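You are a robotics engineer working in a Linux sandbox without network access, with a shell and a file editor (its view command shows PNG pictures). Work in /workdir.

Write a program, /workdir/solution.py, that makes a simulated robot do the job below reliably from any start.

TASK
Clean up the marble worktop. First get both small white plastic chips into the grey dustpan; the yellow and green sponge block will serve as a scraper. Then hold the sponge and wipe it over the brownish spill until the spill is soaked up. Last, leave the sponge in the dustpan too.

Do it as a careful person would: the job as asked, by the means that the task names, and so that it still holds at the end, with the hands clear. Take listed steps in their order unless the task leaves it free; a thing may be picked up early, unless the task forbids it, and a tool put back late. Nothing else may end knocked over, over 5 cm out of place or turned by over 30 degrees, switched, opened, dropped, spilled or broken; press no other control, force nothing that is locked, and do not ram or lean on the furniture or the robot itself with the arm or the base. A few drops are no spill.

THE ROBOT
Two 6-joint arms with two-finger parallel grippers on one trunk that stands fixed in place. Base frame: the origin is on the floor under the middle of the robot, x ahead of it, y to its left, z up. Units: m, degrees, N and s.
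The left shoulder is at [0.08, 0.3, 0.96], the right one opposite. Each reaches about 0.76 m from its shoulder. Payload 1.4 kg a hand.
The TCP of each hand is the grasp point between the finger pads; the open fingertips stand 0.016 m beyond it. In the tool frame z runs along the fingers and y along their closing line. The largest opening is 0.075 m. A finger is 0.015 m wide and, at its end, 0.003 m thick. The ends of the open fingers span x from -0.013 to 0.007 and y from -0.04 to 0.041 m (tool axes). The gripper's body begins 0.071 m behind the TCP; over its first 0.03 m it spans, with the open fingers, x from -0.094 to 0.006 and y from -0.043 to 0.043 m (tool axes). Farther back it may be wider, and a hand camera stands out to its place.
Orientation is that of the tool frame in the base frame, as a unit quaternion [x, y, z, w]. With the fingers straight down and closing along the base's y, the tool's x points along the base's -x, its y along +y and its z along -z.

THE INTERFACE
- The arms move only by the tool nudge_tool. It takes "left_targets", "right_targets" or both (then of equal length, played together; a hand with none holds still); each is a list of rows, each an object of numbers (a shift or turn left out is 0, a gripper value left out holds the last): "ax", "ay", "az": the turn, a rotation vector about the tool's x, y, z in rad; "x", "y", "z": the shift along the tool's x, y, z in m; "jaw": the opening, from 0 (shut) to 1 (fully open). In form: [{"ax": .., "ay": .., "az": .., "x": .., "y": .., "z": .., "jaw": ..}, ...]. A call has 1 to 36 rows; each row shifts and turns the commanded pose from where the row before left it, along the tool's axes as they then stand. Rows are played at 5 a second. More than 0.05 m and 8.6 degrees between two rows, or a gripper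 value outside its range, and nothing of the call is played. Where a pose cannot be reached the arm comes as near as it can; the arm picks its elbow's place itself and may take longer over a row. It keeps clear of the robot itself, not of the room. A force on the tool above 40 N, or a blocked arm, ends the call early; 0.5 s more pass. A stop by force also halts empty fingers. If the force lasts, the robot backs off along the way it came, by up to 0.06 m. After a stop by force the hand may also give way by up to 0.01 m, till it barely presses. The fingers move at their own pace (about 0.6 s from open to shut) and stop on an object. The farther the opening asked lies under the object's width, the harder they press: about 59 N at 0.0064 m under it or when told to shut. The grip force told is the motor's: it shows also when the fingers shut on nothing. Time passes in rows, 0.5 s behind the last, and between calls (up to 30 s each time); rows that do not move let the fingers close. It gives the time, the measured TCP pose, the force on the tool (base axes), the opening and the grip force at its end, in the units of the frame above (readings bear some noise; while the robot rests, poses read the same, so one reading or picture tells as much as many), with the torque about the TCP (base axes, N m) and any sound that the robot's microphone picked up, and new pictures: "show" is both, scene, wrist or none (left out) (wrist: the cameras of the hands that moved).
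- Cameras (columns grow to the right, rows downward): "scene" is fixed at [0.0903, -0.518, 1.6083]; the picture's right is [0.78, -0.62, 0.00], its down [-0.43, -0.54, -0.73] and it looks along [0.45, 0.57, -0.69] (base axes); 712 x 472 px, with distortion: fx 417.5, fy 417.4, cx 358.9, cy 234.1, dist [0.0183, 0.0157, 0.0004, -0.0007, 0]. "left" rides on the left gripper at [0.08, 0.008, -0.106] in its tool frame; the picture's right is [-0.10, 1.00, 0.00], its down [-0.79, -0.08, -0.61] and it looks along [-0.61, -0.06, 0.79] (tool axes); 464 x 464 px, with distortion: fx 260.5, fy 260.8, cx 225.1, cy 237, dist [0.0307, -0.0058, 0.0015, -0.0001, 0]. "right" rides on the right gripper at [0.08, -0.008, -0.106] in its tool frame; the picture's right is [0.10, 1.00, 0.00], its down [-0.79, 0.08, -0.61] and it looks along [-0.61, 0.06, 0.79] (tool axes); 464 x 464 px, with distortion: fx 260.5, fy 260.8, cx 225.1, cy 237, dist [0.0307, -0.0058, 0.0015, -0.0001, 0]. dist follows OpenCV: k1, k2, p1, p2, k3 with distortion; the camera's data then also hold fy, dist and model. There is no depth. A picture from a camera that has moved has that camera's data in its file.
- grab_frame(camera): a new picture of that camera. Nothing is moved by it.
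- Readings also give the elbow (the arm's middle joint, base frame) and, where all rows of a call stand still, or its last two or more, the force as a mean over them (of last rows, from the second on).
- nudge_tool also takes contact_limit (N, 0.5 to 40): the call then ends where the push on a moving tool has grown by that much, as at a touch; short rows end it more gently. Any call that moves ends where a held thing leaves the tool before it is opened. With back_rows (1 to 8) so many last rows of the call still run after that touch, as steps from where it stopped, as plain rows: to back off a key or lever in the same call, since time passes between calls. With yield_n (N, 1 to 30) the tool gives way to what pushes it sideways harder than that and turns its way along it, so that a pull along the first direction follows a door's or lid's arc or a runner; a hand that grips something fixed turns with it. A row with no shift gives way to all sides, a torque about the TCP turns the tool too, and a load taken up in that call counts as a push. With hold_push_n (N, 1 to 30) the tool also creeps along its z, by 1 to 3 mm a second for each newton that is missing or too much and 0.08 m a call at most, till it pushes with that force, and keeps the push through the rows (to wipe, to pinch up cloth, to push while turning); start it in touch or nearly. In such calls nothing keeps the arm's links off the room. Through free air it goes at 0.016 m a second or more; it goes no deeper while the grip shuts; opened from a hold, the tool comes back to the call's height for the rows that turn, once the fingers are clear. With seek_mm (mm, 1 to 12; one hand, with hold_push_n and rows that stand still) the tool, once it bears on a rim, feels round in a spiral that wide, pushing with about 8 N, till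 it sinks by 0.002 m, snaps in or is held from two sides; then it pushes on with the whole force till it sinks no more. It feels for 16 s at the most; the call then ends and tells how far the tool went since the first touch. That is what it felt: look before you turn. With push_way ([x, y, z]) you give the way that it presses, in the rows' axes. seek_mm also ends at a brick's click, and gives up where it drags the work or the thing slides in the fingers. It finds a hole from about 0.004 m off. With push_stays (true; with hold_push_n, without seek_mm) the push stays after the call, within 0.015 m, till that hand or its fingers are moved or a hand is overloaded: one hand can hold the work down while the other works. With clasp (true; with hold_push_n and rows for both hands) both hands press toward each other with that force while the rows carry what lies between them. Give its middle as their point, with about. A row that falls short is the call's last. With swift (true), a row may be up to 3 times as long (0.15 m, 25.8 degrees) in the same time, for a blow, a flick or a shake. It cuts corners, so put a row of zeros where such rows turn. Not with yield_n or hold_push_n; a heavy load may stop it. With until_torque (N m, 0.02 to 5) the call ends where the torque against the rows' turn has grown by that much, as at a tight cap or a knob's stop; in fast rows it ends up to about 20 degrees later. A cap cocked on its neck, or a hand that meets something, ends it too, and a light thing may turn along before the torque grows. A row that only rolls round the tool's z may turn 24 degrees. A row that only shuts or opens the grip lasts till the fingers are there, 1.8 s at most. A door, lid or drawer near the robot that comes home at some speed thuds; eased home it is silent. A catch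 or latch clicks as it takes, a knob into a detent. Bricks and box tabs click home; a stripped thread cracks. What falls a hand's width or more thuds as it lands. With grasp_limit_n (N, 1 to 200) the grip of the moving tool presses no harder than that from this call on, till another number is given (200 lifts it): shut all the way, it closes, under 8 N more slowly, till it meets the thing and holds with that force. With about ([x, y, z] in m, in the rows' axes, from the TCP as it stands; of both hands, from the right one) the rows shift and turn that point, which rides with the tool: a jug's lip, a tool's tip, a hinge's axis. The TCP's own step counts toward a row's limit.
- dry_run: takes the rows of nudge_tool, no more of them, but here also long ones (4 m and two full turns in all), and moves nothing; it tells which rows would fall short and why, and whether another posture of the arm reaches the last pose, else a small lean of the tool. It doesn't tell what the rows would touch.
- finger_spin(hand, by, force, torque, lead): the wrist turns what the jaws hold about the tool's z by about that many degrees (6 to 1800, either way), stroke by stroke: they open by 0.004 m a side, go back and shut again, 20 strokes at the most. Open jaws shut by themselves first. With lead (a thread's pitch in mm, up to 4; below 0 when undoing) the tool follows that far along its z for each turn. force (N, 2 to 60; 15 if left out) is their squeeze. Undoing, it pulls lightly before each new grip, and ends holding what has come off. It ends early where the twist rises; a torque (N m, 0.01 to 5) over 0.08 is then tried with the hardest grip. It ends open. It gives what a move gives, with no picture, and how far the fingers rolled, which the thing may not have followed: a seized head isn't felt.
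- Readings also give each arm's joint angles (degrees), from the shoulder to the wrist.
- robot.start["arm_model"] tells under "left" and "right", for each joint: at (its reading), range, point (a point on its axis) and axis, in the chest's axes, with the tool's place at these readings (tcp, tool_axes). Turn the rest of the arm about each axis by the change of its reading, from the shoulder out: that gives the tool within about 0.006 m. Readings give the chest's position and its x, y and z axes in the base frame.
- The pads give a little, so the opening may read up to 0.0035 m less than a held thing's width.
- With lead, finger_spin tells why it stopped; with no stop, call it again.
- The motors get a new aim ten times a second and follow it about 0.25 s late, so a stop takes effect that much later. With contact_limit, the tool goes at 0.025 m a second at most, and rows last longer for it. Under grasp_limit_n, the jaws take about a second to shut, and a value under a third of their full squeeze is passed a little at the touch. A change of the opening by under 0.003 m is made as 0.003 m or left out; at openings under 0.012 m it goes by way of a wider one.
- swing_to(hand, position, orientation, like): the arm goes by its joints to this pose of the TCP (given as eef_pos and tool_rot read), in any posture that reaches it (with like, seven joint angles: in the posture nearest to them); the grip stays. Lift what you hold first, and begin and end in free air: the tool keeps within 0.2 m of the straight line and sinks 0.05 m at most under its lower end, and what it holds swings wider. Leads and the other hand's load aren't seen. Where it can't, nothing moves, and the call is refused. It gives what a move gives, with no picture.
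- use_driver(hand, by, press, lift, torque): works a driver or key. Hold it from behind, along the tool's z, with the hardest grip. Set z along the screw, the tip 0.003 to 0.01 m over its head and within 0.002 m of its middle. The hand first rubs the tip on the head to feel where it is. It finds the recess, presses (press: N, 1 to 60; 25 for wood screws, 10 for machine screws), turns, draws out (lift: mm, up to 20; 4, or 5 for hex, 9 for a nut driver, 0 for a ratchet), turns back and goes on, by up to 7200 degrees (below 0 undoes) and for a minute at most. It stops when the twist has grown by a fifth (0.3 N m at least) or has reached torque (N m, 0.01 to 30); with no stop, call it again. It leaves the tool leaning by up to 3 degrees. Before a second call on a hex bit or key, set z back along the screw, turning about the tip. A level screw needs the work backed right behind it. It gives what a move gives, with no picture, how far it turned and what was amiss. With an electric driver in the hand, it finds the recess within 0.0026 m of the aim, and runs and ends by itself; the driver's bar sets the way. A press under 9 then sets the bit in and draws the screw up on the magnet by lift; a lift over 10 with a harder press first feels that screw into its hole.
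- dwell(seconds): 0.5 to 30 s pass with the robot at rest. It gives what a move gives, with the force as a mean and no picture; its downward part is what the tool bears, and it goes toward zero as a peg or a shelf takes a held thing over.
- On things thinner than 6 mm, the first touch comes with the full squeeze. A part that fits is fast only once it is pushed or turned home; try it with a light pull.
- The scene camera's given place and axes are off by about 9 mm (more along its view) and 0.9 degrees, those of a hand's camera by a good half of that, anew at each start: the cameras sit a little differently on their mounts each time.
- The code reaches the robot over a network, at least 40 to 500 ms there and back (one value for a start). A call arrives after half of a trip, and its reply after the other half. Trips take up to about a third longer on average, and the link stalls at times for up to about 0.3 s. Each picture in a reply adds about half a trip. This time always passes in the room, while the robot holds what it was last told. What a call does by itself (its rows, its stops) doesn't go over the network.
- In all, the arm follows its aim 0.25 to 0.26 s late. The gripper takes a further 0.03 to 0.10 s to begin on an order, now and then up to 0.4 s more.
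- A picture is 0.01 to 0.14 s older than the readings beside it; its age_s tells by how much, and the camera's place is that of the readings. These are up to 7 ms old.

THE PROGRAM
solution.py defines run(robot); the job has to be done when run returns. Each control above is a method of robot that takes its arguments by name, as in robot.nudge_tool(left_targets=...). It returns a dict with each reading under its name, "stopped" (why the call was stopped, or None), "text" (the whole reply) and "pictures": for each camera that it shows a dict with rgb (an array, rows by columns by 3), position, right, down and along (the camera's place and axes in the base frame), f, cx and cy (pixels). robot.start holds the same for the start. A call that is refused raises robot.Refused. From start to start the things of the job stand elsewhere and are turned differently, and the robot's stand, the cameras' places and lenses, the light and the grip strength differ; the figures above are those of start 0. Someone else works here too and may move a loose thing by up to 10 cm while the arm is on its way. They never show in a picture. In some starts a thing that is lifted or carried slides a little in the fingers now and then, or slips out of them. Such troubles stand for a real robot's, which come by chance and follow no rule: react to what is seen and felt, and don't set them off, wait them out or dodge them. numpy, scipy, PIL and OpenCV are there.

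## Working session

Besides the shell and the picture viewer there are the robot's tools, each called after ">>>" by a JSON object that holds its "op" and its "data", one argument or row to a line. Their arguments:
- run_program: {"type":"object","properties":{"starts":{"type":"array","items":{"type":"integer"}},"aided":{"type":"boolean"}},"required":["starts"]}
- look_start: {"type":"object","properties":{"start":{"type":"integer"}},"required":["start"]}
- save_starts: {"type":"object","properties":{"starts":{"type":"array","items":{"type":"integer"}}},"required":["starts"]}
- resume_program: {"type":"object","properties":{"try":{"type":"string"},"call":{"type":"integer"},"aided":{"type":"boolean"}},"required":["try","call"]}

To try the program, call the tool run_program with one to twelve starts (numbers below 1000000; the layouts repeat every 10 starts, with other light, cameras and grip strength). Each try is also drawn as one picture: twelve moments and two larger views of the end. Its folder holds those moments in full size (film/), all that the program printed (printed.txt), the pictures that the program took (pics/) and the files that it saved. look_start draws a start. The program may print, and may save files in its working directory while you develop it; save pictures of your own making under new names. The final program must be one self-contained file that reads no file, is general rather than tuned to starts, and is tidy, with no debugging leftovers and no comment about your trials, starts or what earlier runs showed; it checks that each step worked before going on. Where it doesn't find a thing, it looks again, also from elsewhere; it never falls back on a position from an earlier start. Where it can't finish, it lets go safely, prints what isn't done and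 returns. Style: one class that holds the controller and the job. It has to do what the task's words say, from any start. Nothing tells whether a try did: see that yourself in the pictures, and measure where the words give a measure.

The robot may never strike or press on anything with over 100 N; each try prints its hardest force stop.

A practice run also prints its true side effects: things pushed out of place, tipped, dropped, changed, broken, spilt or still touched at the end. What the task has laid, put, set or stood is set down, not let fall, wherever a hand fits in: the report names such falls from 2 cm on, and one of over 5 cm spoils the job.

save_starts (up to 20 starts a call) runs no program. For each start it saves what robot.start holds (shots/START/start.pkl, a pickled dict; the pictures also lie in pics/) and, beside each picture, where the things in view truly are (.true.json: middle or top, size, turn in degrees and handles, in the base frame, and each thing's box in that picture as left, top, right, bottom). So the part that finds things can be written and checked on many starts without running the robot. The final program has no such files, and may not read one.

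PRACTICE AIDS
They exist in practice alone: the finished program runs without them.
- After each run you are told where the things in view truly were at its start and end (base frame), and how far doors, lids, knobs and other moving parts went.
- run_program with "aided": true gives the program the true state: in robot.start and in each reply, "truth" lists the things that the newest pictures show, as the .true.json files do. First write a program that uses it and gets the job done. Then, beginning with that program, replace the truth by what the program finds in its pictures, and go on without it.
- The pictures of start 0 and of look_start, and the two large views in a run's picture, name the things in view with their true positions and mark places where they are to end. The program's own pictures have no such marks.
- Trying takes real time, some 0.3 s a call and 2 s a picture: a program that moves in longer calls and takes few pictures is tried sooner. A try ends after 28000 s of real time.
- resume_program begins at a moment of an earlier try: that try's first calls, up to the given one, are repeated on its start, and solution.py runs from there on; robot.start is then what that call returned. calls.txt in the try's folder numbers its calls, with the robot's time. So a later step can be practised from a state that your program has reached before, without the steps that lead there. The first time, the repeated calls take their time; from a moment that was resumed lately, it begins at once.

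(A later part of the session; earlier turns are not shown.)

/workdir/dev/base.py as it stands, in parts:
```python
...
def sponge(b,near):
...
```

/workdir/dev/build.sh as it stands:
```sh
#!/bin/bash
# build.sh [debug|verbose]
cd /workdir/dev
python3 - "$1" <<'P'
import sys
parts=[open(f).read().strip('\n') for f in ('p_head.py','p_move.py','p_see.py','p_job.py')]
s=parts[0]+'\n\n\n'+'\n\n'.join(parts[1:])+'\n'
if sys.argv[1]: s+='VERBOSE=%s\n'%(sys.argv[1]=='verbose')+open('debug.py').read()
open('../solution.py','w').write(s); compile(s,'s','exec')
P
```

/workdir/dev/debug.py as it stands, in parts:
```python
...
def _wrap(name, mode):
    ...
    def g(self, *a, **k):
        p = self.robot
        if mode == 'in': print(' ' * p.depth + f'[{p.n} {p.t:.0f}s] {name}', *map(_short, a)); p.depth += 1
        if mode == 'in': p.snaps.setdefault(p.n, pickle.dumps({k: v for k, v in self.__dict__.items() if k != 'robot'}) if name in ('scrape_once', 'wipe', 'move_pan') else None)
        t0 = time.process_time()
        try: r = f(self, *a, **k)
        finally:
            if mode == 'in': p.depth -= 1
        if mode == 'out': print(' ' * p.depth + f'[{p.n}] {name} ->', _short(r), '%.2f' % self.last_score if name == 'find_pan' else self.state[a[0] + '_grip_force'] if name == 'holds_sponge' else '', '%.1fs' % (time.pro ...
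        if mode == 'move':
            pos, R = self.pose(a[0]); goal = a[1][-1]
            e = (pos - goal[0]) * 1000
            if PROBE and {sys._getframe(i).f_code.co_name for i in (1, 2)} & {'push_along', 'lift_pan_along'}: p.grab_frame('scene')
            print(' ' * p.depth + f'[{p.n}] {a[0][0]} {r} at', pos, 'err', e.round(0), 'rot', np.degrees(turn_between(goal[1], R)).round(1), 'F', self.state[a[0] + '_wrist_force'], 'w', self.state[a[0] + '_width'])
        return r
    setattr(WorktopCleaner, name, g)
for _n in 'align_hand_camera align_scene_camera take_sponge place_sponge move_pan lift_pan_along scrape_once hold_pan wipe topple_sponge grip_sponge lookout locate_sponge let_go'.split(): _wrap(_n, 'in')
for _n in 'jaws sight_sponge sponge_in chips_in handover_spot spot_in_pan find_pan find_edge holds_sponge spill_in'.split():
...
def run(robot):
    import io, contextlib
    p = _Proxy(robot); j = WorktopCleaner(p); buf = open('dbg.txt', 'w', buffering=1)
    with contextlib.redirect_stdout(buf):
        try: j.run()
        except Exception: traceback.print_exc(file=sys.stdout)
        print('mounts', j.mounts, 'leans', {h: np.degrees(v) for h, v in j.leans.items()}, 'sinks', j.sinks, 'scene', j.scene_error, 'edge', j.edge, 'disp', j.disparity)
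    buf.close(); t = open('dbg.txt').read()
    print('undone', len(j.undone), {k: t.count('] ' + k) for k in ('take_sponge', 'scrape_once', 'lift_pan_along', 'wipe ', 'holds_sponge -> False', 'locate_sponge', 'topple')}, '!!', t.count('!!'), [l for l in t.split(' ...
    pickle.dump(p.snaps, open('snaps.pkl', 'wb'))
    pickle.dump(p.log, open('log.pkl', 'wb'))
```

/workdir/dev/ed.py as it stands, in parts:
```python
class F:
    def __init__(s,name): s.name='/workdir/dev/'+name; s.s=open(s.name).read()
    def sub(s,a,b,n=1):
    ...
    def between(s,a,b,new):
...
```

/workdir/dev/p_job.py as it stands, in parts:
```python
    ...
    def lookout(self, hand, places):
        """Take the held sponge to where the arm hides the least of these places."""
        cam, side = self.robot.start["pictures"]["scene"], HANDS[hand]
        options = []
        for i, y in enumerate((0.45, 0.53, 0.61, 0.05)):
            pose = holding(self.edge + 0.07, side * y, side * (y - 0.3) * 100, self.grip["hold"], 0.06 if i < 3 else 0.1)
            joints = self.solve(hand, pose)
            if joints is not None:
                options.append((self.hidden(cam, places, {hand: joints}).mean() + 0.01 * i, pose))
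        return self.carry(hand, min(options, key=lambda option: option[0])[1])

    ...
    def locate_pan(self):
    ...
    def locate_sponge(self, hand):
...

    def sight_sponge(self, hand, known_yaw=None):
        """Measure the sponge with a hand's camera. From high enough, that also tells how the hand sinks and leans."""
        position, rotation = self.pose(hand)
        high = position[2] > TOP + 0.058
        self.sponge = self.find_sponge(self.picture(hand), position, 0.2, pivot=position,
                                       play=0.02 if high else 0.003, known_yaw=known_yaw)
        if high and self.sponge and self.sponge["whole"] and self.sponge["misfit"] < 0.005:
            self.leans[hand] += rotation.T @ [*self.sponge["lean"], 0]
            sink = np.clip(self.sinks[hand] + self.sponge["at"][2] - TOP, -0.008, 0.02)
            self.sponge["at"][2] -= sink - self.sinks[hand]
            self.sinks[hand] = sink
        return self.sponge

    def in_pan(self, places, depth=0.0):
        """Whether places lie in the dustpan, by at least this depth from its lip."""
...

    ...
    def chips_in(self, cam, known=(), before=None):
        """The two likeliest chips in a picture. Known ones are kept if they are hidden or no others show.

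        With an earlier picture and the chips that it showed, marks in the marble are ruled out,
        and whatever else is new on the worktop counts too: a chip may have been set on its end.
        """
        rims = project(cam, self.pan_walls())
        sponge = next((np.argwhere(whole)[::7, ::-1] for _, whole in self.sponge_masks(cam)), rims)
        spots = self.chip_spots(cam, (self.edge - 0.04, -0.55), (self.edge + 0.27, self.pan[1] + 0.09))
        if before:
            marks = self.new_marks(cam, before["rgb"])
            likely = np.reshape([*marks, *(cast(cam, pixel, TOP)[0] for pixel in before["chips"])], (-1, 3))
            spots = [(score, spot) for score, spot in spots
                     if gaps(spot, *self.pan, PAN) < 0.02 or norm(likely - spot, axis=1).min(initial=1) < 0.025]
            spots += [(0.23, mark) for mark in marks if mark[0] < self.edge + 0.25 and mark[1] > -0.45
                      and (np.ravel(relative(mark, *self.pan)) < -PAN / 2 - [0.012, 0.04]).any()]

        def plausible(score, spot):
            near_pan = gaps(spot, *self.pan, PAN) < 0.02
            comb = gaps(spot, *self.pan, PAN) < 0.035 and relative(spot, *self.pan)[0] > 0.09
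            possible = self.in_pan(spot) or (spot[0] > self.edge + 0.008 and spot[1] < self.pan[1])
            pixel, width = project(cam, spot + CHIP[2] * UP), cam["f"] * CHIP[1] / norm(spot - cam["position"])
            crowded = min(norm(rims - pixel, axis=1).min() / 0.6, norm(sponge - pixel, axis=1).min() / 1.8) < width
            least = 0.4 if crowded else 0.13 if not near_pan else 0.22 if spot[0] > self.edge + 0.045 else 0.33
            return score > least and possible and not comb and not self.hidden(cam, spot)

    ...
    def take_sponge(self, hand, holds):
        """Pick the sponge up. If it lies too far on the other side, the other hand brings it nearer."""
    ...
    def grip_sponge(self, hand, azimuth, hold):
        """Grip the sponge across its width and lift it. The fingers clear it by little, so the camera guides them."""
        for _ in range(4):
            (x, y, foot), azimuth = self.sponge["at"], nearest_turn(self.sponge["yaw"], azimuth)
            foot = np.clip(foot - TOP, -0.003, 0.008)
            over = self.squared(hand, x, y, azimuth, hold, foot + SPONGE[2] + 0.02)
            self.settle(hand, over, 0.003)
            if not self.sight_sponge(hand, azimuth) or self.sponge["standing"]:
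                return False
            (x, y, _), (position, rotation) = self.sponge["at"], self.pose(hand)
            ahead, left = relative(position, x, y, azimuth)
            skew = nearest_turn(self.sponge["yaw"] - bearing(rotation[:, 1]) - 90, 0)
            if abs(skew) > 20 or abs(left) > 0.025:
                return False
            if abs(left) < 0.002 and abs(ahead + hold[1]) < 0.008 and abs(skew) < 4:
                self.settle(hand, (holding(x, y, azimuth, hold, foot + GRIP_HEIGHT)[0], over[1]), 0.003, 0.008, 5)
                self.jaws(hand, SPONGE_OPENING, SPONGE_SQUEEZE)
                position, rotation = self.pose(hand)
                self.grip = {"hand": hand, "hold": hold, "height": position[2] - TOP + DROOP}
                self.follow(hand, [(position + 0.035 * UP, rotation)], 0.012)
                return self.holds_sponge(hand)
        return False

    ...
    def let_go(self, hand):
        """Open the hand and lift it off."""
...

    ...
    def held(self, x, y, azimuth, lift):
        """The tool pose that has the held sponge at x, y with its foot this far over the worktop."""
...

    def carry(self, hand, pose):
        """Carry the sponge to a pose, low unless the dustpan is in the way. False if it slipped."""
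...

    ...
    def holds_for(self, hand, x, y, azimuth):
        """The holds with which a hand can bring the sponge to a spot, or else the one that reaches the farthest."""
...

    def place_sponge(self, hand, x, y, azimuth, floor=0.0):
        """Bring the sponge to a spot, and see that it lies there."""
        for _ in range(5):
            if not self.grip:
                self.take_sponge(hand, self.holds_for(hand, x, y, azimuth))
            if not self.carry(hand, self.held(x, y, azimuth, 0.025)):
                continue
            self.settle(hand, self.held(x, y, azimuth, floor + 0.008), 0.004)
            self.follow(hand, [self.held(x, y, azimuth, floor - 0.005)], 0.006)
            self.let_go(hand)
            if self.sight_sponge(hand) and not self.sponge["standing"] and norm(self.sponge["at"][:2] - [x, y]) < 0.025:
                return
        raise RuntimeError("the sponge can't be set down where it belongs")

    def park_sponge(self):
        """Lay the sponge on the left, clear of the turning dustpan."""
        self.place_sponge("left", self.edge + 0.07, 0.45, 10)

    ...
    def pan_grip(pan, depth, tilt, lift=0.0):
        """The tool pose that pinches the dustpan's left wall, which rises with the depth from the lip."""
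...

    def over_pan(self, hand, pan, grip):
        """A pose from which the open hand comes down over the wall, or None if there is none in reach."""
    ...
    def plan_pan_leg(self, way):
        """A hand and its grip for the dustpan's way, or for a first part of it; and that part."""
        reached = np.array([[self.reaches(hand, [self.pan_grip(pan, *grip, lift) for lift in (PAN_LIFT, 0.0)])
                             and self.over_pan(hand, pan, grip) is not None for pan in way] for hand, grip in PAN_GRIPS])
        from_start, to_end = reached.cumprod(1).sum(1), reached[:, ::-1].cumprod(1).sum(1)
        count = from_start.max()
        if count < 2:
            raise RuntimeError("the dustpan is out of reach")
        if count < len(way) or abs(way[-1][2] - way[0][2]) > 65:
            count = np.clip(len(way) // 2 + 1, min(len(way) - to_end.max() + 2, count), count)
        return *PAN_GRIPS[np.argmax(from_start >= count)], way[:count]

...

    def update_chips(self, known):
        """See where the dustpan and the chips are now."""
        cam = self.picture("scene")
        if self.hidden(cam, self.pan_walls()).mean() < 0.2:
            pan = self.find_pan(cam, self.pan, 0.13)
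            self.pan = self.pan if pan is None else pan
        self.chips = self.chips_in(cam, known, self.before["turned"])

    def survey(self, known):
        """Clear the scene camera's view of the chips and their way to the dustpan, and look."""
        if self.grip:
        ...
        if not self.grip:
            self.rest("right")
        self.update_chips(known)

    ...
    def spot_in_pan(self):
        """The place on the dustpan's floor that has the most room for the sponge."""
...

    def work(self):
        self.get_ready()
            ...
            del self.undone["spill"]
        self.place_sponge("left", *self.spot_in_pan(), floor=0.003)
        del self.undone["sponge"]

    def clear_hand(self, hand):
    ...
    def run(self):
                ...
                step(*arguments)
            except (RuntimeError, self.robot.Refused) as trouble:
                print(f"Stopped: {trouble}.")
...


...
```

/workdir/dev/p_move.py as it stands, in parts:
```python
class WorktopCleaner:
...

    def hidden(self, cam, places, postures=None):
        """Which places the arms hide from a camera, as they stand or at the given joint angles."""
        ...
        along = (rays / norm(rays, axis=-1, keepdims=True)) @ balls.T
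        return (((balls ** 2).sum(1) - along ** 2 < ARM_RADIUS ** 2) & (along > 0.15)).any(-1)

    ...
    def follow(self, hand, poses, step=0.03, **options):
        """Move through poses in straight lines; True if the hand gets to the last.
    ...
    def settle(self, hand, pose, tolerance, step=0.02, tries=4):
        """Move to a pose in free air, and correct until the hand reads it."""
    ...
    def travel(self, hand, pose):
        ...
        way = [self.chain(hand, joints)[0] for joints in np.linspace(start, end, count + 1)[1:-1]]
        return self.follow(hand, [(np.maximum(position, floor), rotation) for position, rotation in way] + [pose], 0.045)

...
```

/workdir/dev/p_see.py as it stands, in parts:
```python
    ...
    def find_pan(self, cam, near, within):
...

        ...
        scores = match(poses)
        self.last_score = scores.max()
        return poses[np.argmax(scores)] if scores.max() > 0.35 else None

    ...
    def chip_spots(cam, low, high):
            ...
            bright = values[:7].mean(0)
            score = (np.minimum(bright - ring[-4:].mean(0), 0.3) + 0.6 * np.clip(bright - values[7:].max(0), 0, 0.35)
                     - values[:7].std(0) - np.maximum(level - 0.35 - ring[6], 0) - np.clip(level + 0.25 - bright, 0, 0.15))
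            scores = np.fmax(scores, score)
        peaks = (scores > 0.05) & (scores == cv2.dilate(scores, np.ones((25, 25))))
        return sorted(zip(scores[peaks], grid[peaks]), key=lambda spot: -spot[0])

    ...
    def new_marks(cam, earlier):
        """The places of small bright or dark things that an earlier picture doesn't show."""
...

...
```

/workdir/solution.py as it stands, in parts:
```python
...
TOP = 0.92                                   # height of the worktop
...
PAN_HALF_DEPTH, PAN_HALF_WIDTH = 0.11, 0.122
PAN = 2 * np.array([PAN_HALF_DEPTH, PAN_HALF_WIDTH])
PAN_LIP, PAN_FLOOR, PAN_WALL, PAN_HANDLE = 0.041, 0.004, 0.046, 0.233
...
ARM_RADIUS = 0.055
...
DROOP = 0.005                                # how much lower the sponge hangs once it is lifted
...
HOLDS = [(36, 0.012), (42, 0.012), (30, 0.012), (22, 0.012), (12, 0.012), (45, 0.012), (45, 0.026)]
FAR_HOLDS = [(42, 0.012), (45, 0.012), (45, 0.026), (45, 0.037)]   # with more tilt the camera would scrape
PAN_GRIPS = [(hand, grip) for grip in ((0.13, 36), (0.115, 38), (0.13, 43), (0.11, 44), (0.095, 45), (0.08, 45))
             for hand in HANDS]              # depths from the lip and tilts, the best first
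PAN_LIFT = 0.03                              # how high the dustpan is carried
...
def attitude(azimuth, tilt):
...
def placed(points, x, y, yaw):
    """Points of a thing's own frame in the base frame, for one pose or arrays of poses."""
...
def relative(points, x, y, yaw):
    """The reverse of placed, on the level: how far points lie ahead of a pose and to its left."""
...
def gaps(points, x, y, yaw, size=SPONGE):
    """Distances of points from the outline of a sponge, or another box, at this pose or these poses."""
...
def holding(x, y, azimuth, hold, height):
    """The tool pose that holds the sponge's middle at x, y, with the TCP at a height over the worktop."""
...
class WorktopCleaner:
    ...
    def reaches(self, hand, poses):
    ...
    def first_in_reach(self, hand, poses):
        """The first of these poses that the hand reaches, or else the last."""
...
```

```bash
cd /workdir/dev; cat ed.py; cat > /tmp/e1.py <<'E'
import sys; sys.path.insert(0,'/workdir/dev')
from ed import F
with F('p_move.py') as f:
    f.sub('def hidden(self, cam, places, postures=None):','def hidden(self, cam, places, postures=None, radius=ARM_RADIUS):')
    f.sub('along ** 2 < ARM_RADIUS ** 2)','along ** 2 < radius ** 2)')
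    f.sub('''        return self.follow(hand, [(np.maximum(position, floor), rotation) for position, rotation in way] + [pose], 0.045)''',
'''        way = [(np.maximum(position, floor), rotation) for position, rotation in way]
        return self.follow(hand, way + [pose], 0.045)''')
with F('p_see.py') as f:
    f.sub('        self.last_score = scores.max()\n','')
    f.sub('''            score = (np.minimum(bright - ring[-4:].mean(0), 0.3) + 0.6 * np.clip(bright - values[7:].max(0), 0, 0.35)
                     - values[:7].std(0) - np.maximum(level - 0.35 - ring[6], 0) - np.clip(level + 0.25 - bright, 0, 0.15))
            scores = np.fmax(scores, score)
''','''            outline, holes = np.minimum(bright - ring[-4:].mean(0), 0.3), np.clip(bright - values[7:].max(0), 0, 0.35)
            dark_ground, dimness = np.maximum(level - 0.35 - ring[6], 0), np.clip(level + 0.25 - bright, 0, 0.15)
            scores = np.fmax(scores, outline + 0.6 * holes - values[:7].std(0) - dark_ground - dimness)
''')
with F('p_job.py') as f:
    f.sub('''            marks = self.new_marks(cam, before["rgb"])
''','''            marks = self.new_marks(cam, before["rgb"])
''')
    f.sub('''                      and (np.ravel(relative(mark, *self.pan)) < -PAN / 2 - [0.012, 0.04]).any()]
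''','''                      and (np.ravel(relative(mark, *self.pan)) < -PAN / 2 - [0.012, 0.04]).any()
                      and not self.hidden(cam, mark, radius=1.6 * ARM_RADIUS)]
''')
    f.sub('''            sink = np.clip(self.sinks[hand] + self.sponge["at"][2] - TOP, -0.008, 0.02)
''','''            on_pan = self.pan is not None and gaps(self.sponge["at"], *self.pan, PAN)[0] < 0.02
            sink = np.clip(self.sinks[hand] + self.sponge["at"][2] - TOP - on_pan * PAN_FLOOR, -0.008, 0.02)
''')
    f.sub('except (RuntimeError, self.robot.Refused)','except (RuntimeError, ValueError, self.robot.Refused)')
with F('debug.py') as f:
    f.sub("'%.2f' % self.last_score if name == 'find_pan' else ","")
E
python3 /tmp/e1.py; ./build.sh; awk 'length>120{print FILENAME": "FNR": "length": "$0}' p_*.py; python3 -m pyflakes ../solution.py 2>&1 | head
```

```text
class F:
    def __init__(s,name): s.name='/workdir/dev/'+name; s.s=open(s.name).read()
    def sub(s,a,b,n=1):
        assert a in s.s,a; s.s=s.s.replace(a,b) if n==0 else s.s.replace(a,b,n); return s
    def between(s,a,b,new):
        i=s.s.index(a); k=s.s.index(b,i) if b else len(s.s); s.s=s.s[:i]+new+s.s[k:]; return s
    def __enter__(s): return s
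    def __exit__(s,t,*a):
        if t is None: open(s.name,'w').write(s.s)
p_job.py: 27: 121:             pose = holding(self.edge + 0.07, side * y, side * (y - 0.3) * 100, self.grip["hold"], 0.06 if i < 3 else 0.1)
p_job.py: 239: 124:         self.follow(hand, [holding(*(middle - shift * green_side)[:2], azimuth, hold, 0.062) for shift in (0, 0.06)], 0.008)
p_job.py: 264: 123:         return self.first_in_reach(hand, [(position, cv2.Rodrigues(-share * roll)[0] @ rotation) for share in (1, 0.5, 0)])
p_job.py: 366: 126:         spots = np.array(list(product(self.edge + np.arange(0.03, 0.14, 0.01), np.arange(-0.17, 0.05, 0.005), (-30, -15, 0))))
p_job.py: 373: 122:             needs = [("left", spot - self.disparity, HOLDS[-1]), ("left", spot, HOLDS[-1]), ("right", spot, FAR_HOLDS[0])]
p_job.py: 400: 126:         return placed([(depth - PAN_HALF_DEPTH, PAN_HALF_WIDTH, 0.01 + 0.12 * depth + lift)], *pan)[0], attitude(pan[2], tilt)
p_job.py: 414: 121:                              and self.over_pan(hand, pan, grip) is not None for pan in way] for hand, grip in PAN_GRIPS])
python3.13: No module named pyflakes
```

```bash
cd /workdir/dev; cat > /tmp/e2.py <<'E'
import sys; sys.path.insert(0,'/workdir/dev')
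from ed import F
with F('p_job.py') as f:
    f.sub('"height": position[2] - TOP + DROOP}','"height": position[2] - TOP - foot + DROOP}')
    f.sub('''        for i, y in enumerate((0.45, 0.53, 0.61, 0.05)):
            pose = holding(self.edge + 0.07, side * y, side * (y - 0.3) * 100, self.grip["hold"], 0.06 if i < 3 else 0.1)
''','''        for i, (y, height) in enumerate(((0.45, 0.06), (0.53, 0.06), (0.61, 0.06), (0.05, 0.1))):
            pose = holding(self.edge + 0.07, side * y, side * (y - 0.3) * 100, self.grip["hold"], height)
''')
    f.sub('''        self.follow(hand, [holding(*(middle - shift * green_side)[:2], azimuth, hold, 0.062) for shift in (0, 0.06)], 0.008)
''','''        places = middle, middle - 0.06 * green_side
        self.follow(hand, [holding(*place[:2], azimuth, hold, 0.062) for place in places], 0.008)
''')
    f.sub('''        return self.first_in_reach(hand, [(position, cv2.Rodrigues(-share * roll)[0] @ rotation) for share in (1, 0.5, 0)])
''','''        poses = [(position, cv2.Rodrigues(-share * roll)[0] @ rotation) for share in (1, 0.5, 0)]
        return self.first_in_reach(hand, poses)
''')
    f.sub('''        spots = np.array(list(product(self.edge + np.arange(0.03, 0.14, 0.01), np.arange(-0.17, 0.05, 0.005), (-30, -15, 0))))
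''','''        xs, ys = self.edge + np.arange(0.03, 0.14, 0.01), np.arange(-0.17, 0.05, 0.005)
        spots = np.array(list(product(xs, ys, (-30, -15, 0))))
''')
    f.sub('''            needs = [("left", spot - self.disparity, HOLDS[-1]), ("left", spot, HOLDS[-1]), ("right", spot, FAR_HOLDS[0])]
''','''            needs = [("left", spot - self.disparity, HOLDS[-1]), ("left", spot, HOLDS[-1]),
                     ("right", spot, FAR_HOLDS[0])]
''')
    f.sub('''        return placed([(depth - PAN_HALF_DEPTH, PAN_HALF_WIDTH, 0.01 + 0.12 * depth + lift)], *pan)[0], attitude(pan[2], tilt)
''','''        on_wall = depth - PAN_HALF_DEPTH, PAN_HALF_WIDTH, 0.01 + 0.12 * depth + lift
        return placed([on_wall], *pan)[0], attitude(pan[2], tilt)
''')
    f.sub('''        reached = np.array([[self.reaches(hand, [self.pan_grip(pan, *grip, lift) for lift in (PAN_LIFT, 0.0)])
                             and self.over_pan(hand, pan, grip) is not None for pan in way] for hand, grip in PAN_GRIPS])
''','''        reached = np.array([[self.reaches(hand, [self.pan_grip(pan, *grip, lift) for lift in (PAN_LIFT, 0.0)])
                             and self.over_pan(hand, pan, grip) is not None for pan in way]
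                            for hand, grip in PAN_GRIPS])
''')
E
python3 /tmp/e2.py; ./build.sh; awk 'length>120{print FILENAME": "FNR": "length": "$0}' p_*.py
python3 - <<'E'
import re,ast
s=open('/workdir/solution.py').read(); t=ast.parse(s)
names=[n.name for n in ast.walk(t) if isinstance(n,ast.FunctionDef)]+[x.id for n in t.body if isinstance(n,ast.Assign) for tg in n.targets for x in ast.walk(tg) if isinstance(x,ast.Name)]+list(set(re.findall(r'self\.(\w+)',s)))
print([n for n in set(names) if len(re.findall(r'\b'+n+r'\b',s))<2])
for fn in ast.walk(t):
    if isinstance(fn,ast.FunctionDef):
        st={n.id for n in ast.walk(fn) if isinstance(n,ast.Name) and isinstance(n.ctx,ast.Store)}|{a.arg for a in fn.args.args}
        ld={n.id for n in ast.walk(fn) if isinstance(n,ast.Name) and isinstance(n.ctx,ast.Load)}
        if st-ld-{'_'}: print(fn.name,st-ld-{'_'})
E
python3 t23.py 2>&1 | tail -8; ./build.sh debug
```

```text
['__init__']
016_start15 271 pan [ 0.57 -0.03  1.5 ] false [] missed [([0.59, 0.004], True, False)] n=1
016_start15 522 pan [ 0.55  0.04 89.5 ] false [] missed [([0.517, 0.065], True, False)] n=1
016_start17 272 pan [ 0.57 -0.01 -0.5 ] false [] missed [([0.595, 0.006], True, False)] n=1
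016_start17 403 pan [ 0.57 -0.01 -0.5 ] false [] missed [([0.595, 0.008], True, False)] n=1
016_start17 532 pan [ 0.57 -0.01 -0.25] false [] missed [([0.593, 0.006], True, False)] n=1
016_start18 266 pan [ 0.57  0.03 -3.25] false [] missed [([0.543, 0.129], True, False)] n=1
016_start21 162 pan [ 0.58 -0.02 76.  ] false [] missed [([0.615, -0.033], True, False)] n=1
016_start29 30 pan [ 0.57 -0.06  0.25] false [] missed [([0.605, -0.221], False, False)] n=1
```

```bash
cd /workdir/dev; cat > /tmp/e3.py <<'E'
import sys; sys.path.insert(0,'/workdir/dev')
from ed import F
with F('p_job.py') as f:
    f.between('    def place_sponge(','    def park_sponge(','''    def lay_sponge(self, hand, x, y, azimuth, floor=0.0):
        """Make one attempt at bringing the sponge to a spot; True if it then lies there."""
        if not self.grip:
            self.take_sponge(hand, self.holds_for(hand, x, y, azimuth))
        if not self.carry(hand, self.held(x, y, azimuth, 0.025)):
            return False
        self.settle(hand, self.held(x, y, azimuth, floor + 0.008), 0.004)
        self.follow(hand, [self.held(x, y, azimuth, floor - 0.005)], 0.006)
        self.let_go(hand)
        sponge = self.sight_sponge(hand)
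        return bool(sponge) and not sponge["standing"] and norm(sponge["at"][:2] - [x, y]) < 0.025

    def place_sponge(self, hand, x, y, azimuth):
        if not any(self.lay_sponge(hand, x, y, azimuth) for _ in range(5)):
            raise RuntimeError("the sponge can't be set down where it belongs")

''')
    f.sub('def update_chips(self, known):','def update_chips(self, known, before):')
    f.sub('self.chips = self.chips_in(cam, known, self.before["turned"])','self.chips = self.chips_in(cam, known, before)')
    f.sub('self.update_chips(known)','self.update_chips(known, self.before["turned"])')
    f.sub('''    def work(self):''','''    def stow_sponge(self):
        """Lay the sponge in the dustpan; True if it shows there once the hand is away."""
        for _ in range(5):
            self.update_chips(self.chips, self.before["home"])
            self.lay_sponge("left", *self.spot_in_pan(), floor=0.003)
            self.locate_sponge("left")
            self.locate_pan()
            if self.in_pan(self.sponge["at"], 0.05):
                return True
        return False

    def work(self):''')
    f.sub('''        self.place_sponge("left", *self.spot_in_pan(), floor=0.003)
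        del self.undone["sponge"]
''','''        if self.stow_sponge():
            del self.undone["sponge"]
''')
with F('debug.py') as f:
    f.sub('take_sponge place_sponge move_pan','take_sponge lay_sponge move_pan')
    f.sub("('take_sponge', 'scrape_once',","('take_sponge', 'lay_sponge', 'scrape_once',")
E
python3 /tmp/e3.py; grep -n "update_chips" *.py | grep -v p_job; ./build.sh debug
```

```text
e1.py:157:    f.between('    def plan_stroke(','    def update_chips','''    def plan_stroke(self, hold):
```

>>> {"op": "run_program", "data": {
  "starts": [41,51,49,59,30,32,33,34,35,36,37,38],
  "aided": true
}}

```text
start 41: the program ran to its end; ended at 582 s after 393 calls; force stops 0; side effects: none; picture: runs/020_start41/film.png
truly, at the start (base frame, m): corner block middle [0.636, -0.285, 0.928], turned 59.0 degrees; dustpan middle [0.678, -0.06, 0.952], turned -180.0 degrees; corner block middle [0.546, -0.377, 0.928], turned 39.0 degrees; sponge middle [0.571, 0.269, 0.936]; work glove middle [0.796, 0.323, 0.929]; work glove middle [0.83, -0.23, 0.929]
truly, at the end (base frame, m): corner block middle [0.604, -0.052, 0.932], turned -75.0 degrees; dustpan middle [0.673, -0.067, 0.952], turned 179.0 degrees; corner block middle [0.624, -0.075, 0.932], turned -89.0 degrees; sponge middle [0.593, 0.009, 0.941]
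truly, parts that move: worktop drill direction switch slides from -4 (shut) to 4 (open) mm: 4 at the start, 4 to 4 on the way, 4 at the end; worktop drill trigger slides from 0 (shut) to 7 (open) mm: -0 at the start, -0 to -0 on the way, -0 at the end
undone 0 {'take_sponge': 5, 'lay_sponge': 5, 'scrape_once': 2, 'lift_pan_along': 6, 'wipe ': 2, 'holds_sponge -> False': 0, 'locate_sponge': 1, 'topple': 0} !! 8 []

start 51: the program ran to its end; ended at 622 s after 333 calls; force stops 0; side effects: none; picture: runs/020_start51/film.png
truly, at the start (base frame, m): corner block middle [0.636, -0.285, 0.928], turned 59.0 degrees; dustpan middle [0.678, -0.06, 0.952], turned -180.0 degrees; corner block middle [0.546, -0.377, 0.928], turned 39.0 degrees; sponge middle [0.571, 0.269, 0.936]; work glove middle [0.796, 0.323, 0.929]; work glove middle [0.83, -0.23, 0.929]
truly, at the end (base frame, m): corner block middle [0.606, -0.059, 0.932], turned -63.0 degrees; dustpan middle [0.666, -0.065, 0.952], turned -180.0 degrees; corner block middle [0.598, -0.094, 0.932], turned -74.0 degrees; sponge middle [0.58, 0.008, 0.941]
truly, parts that move: worktop drill direction switch slides from -4 (shut) to 4 (open) mm: 4 at the start, 4 to 4 on the way, 4 at the end; worktop drill trigger slides from 0 (shut) to 7 (open) mm: -0 at the start, -0 to -0 on the way, -0 at the end; top near drawer runner slides from 0 (shut) to 400 (open) mm: 0 at the start, 0 to 0 on the way, 0 at the end
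undone 0 {'take_sponge': 5, 'lay_sponge': 5, 'scrape_once': 2, 'lift_pan_along': 4, 'wipe ': 2, 'holds_sponge -> False': 0, 'locate_sponge': 1, 'topple': 0} !! 3 []

start 49: the program ran to its end; ended at 460 s after 262 calls; force stops 0; side effects: dustpan was pushed out of place; picture: runs/020_start49/film.png
truly, at the start (base frame, m): corner block middle [0.597, -0.217, 0.928], turned -141.0 degrees; dustpan middle [0.628, -0.06, 0.952], turned -180.0 degrees; corner block middle [0.63, -0.27, 0.928], turned -66.0 degrees; sponge middle [0.526, 0.254, 0.936]; work glove middle [0.746, 0.323, 0.929]
truly, at the end (base frame, m): corner block middle [0.483, 0.134, 0.933], turned -64.0 degrees; dustpan middle [0.598, 0.238, 0.952], turned -116.0 degrees; corner block middle [0.539, 0.184, 0.932], turned -11.0 degrees; sponge middle [0.517, 0.448, 0.936]
truly, parts that move: worktop drill direction switch slides from -4 (shut) to 4 (open) mm: 4 at the start, 4 to 4 on the way, 4 at the end; worktop drill trigger slides from 0 (shut) to 7 (open) mm: -0 at the start, -0 to -0 on the way, -0 at the end
undone 3 {'take_sponge': 4, 'lay_sponge': 4, 'scrape_once': 3, 'lift_pan_along': 3, 'wipe ': 0, 'holds_sponge -> False': 0, 'locate_sponge': 0, 'topple': 0} !! 2 ['Stopped: the dustpan is out of reach.', 'Not done: scrape the chips into the dustpan and put it back; wipe up the spill; leave the sponge in the dustpan.']

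start 59: the program ran to its end; ended at 462 s after 292 calls; force stops 0; side effects: none; picture: runs/020_start59/film.png
truly, at the start (base frame, m): corner block middle [0.597, -0.217, 0.928], turned -141.0 degrees; dustpan middle [0.628, -0.06, 0.952], turned -180.0 degrees; corner block middle [0.63, -0.27, 0.928], turned -66.0 degrees; sponge middle [0.526, 0.254, 0.936]; work glove middle [0.746, 0.323, 0.929]
truly, at the end (base frame, m): corner block middle [0.571, -0.082, 0.932], turned 126.0 degrees; dustpan middle [0.635, -0.069, 0.952], turned 180.0 degrees; corner block middle [0.553, -0.05, 0.932], turned -69.0 degrees; sponge middle [0.591, -0.015, 0.94]
truly, parts that move: worktop drill direction switch slides from -4 (shut) to 4 (open) mm: 4 at the start, 4 to 4 on the way, 4 at the end; worktop drill trigger slides from 0 (shut) to 7 (open) mm: -0 at the start, -0 to -0 on the way, -0 at the end; middle near drawer runner slides from 0 (shut) to 400 (open) mm: 0 at the start, 0 to 0 on the way, 0 at the end
undone 0 {'take_sponge': 5, 'lay_sponge': 5, 'scrape_once': 1, 'lift_pan_along': 4, 'wipe ': 2, 'holds_sponge -> False': 0, 'locate_sponge': 1, 'topple': 0} !! 3 []

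start 30: the program ran to its end; ended at 513 s after 335 calls; force stops 0; side effects: none; picture: runs/020_start30/film.png
truly, at the start (base frame, m): corner block middle [0.648, -0.13, 0.928], turned 149.0 degrees; dustpan middle [0.628, 0.04, 0.952], turned -180.0 degrees; corner block middle [0.648, -0.298, 0.928], turned 171.0 degrees; sponge middle [0.528, 0.438, 0.936]; top near drawer runner middle [0.705, -0.356, 0.818], slid to 0.0 (shut 0.0, open 0.4)
truly, at the end (base frame, m): corner block middle [0.593, 0.065, 0.932], turned 110.0 degrees; dustpan middle [0.639, 0.029, 0.952], turned -179.0 degrees; corner block middle [0.576, 0.064, 0.932], turned 110.0 degrees; sponge middle [0.556, 0.0, 0.941]
truly, parts that move: top near drawer runner slides from 0 (shut) to 400 (open) mm: 0 at the start, 0 to 0 on the way, 0 at the end; worktop drill trigger slides from 0 (shut) to 7 (open) mm: -0 at the start, -0 to -0 on the way, -0 at the end; worktop drill direction switch slides from -4 (shut) to 4 (open) mm: 4 at the start, 4 to 4 on the way, 4 at the end
undone 0 {'take_sponge': 5, 'lay_sponge': 5, 'scrape_once': 2, 'lift_pan_along': 4, 'wipe ': 2, 'holds_sponge -> False': 0, 'locate_sponge': 1, 'topple': 0} !! 1 []

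start 32: the program ran to its end; ended at 536 s after 344 calls; force stops 0; side effects: none; picture: runs/020_start32/film.png
truly, at the start (base frame, m): corner block middle [0.584, -0.17, 0.928], turned 69.0 degrees; dustpan middle [0.628, -0.01, 0.952], turned -180.0 degrees; corner block middle [0.619, -0.295, 0.928], turned -41.0 degrees; sponge middle [0.587, 0.327, 0.936]; work glove middle [0.746, 0.373, 0.929]
truly, at the end (base frame, m): corner block middle [0.568, 0.017, 0.932], turned 95.0 degrees; dustpan middle [0.623, -0.016, 0.952], turned 180.0 degrees; corner block middle [0.554, -0.02, 0.932], turned -109.0 degrees; sponge middle [0.534, -0.084, 0.942]
truly, parts that move: worktop drill trigger slides from 0 (shut) to 7 (open) mm: -0 at the start, -0 to -0 on the way, -0 at the end; worktop drill direction switch slides from -4 (shut) to 4 (open) mm: 4 at the start, 4 to 4 on the way, 4 at the end
undone 0 {'take_sponge': 5, 'lay_sponge': 5, 'scrape_once': 2, 'lift_pan_along': 4, 'wipe ': 2, 'holds_sponge -> False': 0, 'locate_sponge': 1, 'topple': 0} !! 2 []

start 33: the program ran to its end; ended at 501 s after 329 calls; force stops 0; side effects: none; picture: runs/020_start33/film.png
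truly, at the start (base frame, m): corner block middle [0.553, -0.315, 0.928], turned 73.0 degrees; dustpan middle [0.628, -0.01, 0.952], turned -180.0 degrees; corner block middle [0.624, -0.283, 0.928], turned 111.0 degrees; sponge middle [0.502, 0.409, 0.936]; work glove middle [0.746, 0.373, 0.929]
truly, at the end (base frame, m): corner block middle [0.597, -0.03, 0.932], turned -59.0 degrees; dustpan middle [0.634, -0.023, 0.952], turned -177.0 degrees; corner block middle [0.568, 0.019, 0.932], turned 100.0 degrees; sponge middle [0.548, -0.084, 0.942]
truly, parts that move: worktop drill trigger slides from 0 (shut) to 7 (open) mm: -0 at the start, -0 to -0 on the way, -0 at the end; worktop drill direction switch slides from -4 (shut) to 4 (open) mm: 4 at the start, 4 to 4 on the way, 4 at the end
undone 0 {'take_sponge': 5, 'lay_sponge': 5, 'scrape_once': 2, 'lift_pan_along': 4, 'wipe ': 2, 'holds_sponge -> False': 0, 'locate_sponge': 1, 'topple': 0} !! 3 []

start 34: the program ran to its end; ended at 596 s after 371 calls; force stops 0; side effects: none; picture: runs/020_start34/film.png
truly, at the start (base frame, m): corner block middle [0.48, -0.227, 0.928], turned -73.0 degrees; dustpan middle [0.628, -0.01, 0.952], turned -180.0 degrees; corner block middle [0.595, -0.157, 0.928], turned 168.0 degrees; sponge middle [0.565, 0.408, 0.936]; work glove middle [0.746, 0.373, 0.929]
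truly, at the end (base frame, m): corner block middle [0.512, 0.038, 0.932], turned -6.0 degrees; dustpan middle [0.619, -0.013, 0.952], turned 180.0 degrees; corner block middle [0.558, 0.018, 0.932], turned 99.0 degrees; sponge middle [0.541, -0.036, 0.941]
truly, parts that move: worktop drill direction switch slides from -4 (shut) to 4 (open) mm: 4 at the start, 4 to 4 on the way, 4 at the end; worktop drill trigger slides from 0 (shut) to 7 (open) mm: -0 at the start, -0 to -0 on the way, -0 at the end; top near drawer runner slides from 0 (shut) to 400 (open) mm: 0 at the start, 0 to 0 on the way, 0 at the end
undone 0 {'take_sponge': 5, 'lay_sponge': 5, 'scrape_once': 4, 'lift_pan_along': 4, 'wipe ': 2, 'holds_sponge -> False': 0, 'locate_sponge': 1, 'topple': 0} !! 1 []

start 35: the program ran to its end; ended at 541 s after 329 calls; force stops 0; side effects: none; picture: runs/020_start35/film.png
truly, at the start (base frame, m): corner block middle [0.661, -0.21, 0.928], turned -22.0 degrees; dustpan middle [0.628, -0.01, 0.952], turned -180.0 degrees; corner block middle [0.644, -0.325, 0.928], turned -76.0 degrees; sponge middle [0.496, 0.407, 0.936]
truly, at the end (base frame, m): corner block middle [0.578, 0.002, 0.932], turned -58.0 degrees; dustpan middle [0.635, -0.021, 0.952], turned -178.0 degrees; corner block middle [0.6, 0.0, 0.932], turned -59.0 degrees; sponge middle [0.543, -0.057, 0.942]
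truly, parts that move: worktop drill trigger slides from 0 (shut) to 7 (open) mm: -0 at the start, -0 to -0 on the way, -0 at the end; worktop drill direction switch slides from -4 (shut) to 4 (open) mm: 4 at the start, 4 to 4 on the way, 4 at the end
undone 0 {'take_sponge': 5, 'lay_sponge': 5, 'scrape_once': 2, 'lift_pan_along': 4, 'wipe ': 2, 'holds_sponge -> False': 0, 'locate_sponge': 1, 'topple': 0} !! 5 []

start 36: the program ran to its end; ended at 28 s after 25 calls; force stops 0; side effects: none; picture: runs/020_start36/film.png
truly, at the start (base frame, m): corner block middle [0.658, -0.285, 0.928], turned -128.0 degrees; dustpan middle [0.628, -0.01, 0.952], turned -180.0 degrees; corner block middle [0.463, -0.243, 0.928], turned -43.0 degrees; sponge middle [0.576, 0.402, 0.936]; work glove middle [0.746, 0.373, 0.929]
truly, at the end (base frame, m): corner block middle [0.658, -0.285, 0.928], turned -128.0 degrees; dustpan middle [0.628, -0.01, 0.952], turned -180.0 degrees; corner block middle [0.463, -0.243, 0.928], turned -43.0 degrees; sponge middle [0.576, 0.402, 0.936]
undone 3 {'take_sponge': 1, 'lay_sponge': 1, 'scrape_once': 0, 'lift_pan_along': 0, 'wipe ': 0, 'holds_sponge -> False': 0, 'locate_sponge': 0, 'topple': 0} !! 0 ['Stopped: the sponge is out of reach.', 'Not done: scrape the chips into the dustpan and put it back; wipe up the spill; leave the sponge in the dustpan.']

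start 37: the program ran to its end; ended at 630 s after 363 calls; force stops 0; side effects: none; picture: runs/020_start37/film.png
truly, at the start (base frame, m): corner block middle [0.47, -0.252, 0.928], turned -84.0 degrees; dustpan middle [0.628, -0.01, 0.952], turned -180.0 degrees; corner block middle [0.532, -0.324, 0.928], turned -94.0 degrees; sponge middle [0.561, 0.324, 0.936]; work glove middle [0.746, 0.373, 0.929]
truly, at the end (base frame, m): corner block middle [0.555, -0.031, 0.932], turned -92.0 degrees; dustpan middle [0.622, -0.027, 0.952], turned 179.0 degrees; corner block middle [0.572, -0.021, 0.932], turned -93.0 degrees; sponge middle [0.564, 0.029, 0.94]
truly, parts that move: worktop drill direction switch slides from -4 (shut) to 4 (open) mm: 4 at the start, 4 to 4 on the way, 4 at the end; worktop drill trigger slides from 0 (shut) to 7 (open) mm: -0 at the start, -0 to -0 on the way, -0 at the end; top near drawer runner slides from 0 (shut) to 400 (open) mm: 0 at the start, 0 to 0 on the way, 0 at the end
undone 0 {'take_sponge': 5, 'lay_sponge': 5, 'scrape_once': 3, 'lift_pan_along': 4, 'wipe ': 2, 'holds_sponge -> False': 0, 'locate_sponge': 1, 'topple': 0} !! 6 []

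start 38: the program ran to its end; ended at 541 s after 292 calls; force stops 0; side effects: none; picture: runs/020_start38/film.png
truly, at the start (base frame, m): corner block middle [0.52, -0.132, 0.928], turned 75.0 degrees; dustpan middle [0.628, 0.04, 0.952], turned -180.0 degrees; corner block middle [0.544, -0.175, 0.928], turned 11.0 degrees; sponge middle [0.496, 0.41, 0.936]; top near drawer runner middle [0.705, -0.356, 0.818], slid to 0.0 (shut 0.0, open 0.4)
truly, at the end (base frame, m): corner block middle [0.576, 0.064, 0.932], turned -8.0 degrees; dustpan middle [0.626, 0.027, 0.952], turned 179.0 degrees; corner block middle [0.574, 0.036, 0.932], turned -63.0 degrees; sponge middle [0.539, -0.02, 0.941]
truly, parts that move: top near drawer runner slides from 0 (shut) to 400 (open) mm: 0 at the start, 0 to 0 on the way, 0 at the end; worktop drill trigger slides from 0 (shut) to 7 (open) mm: -0 at the start, -0 to -0 on the way, -0 at the end; worktop drill direction switch slides from -4 (shut) to 4 (open) mm: 4 at the start, 4 to 4 on the way, 4 at the end
undone 0 {'take_sponge': 5, 'lay_sponge': 5, 'scrape_once': 1, 'lift_pan_along': 4, 'wipe ': 2, 'holds_sponge -> False': 0, 'locate_sponge': 1, 'topple': 0} !! 1 []
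```

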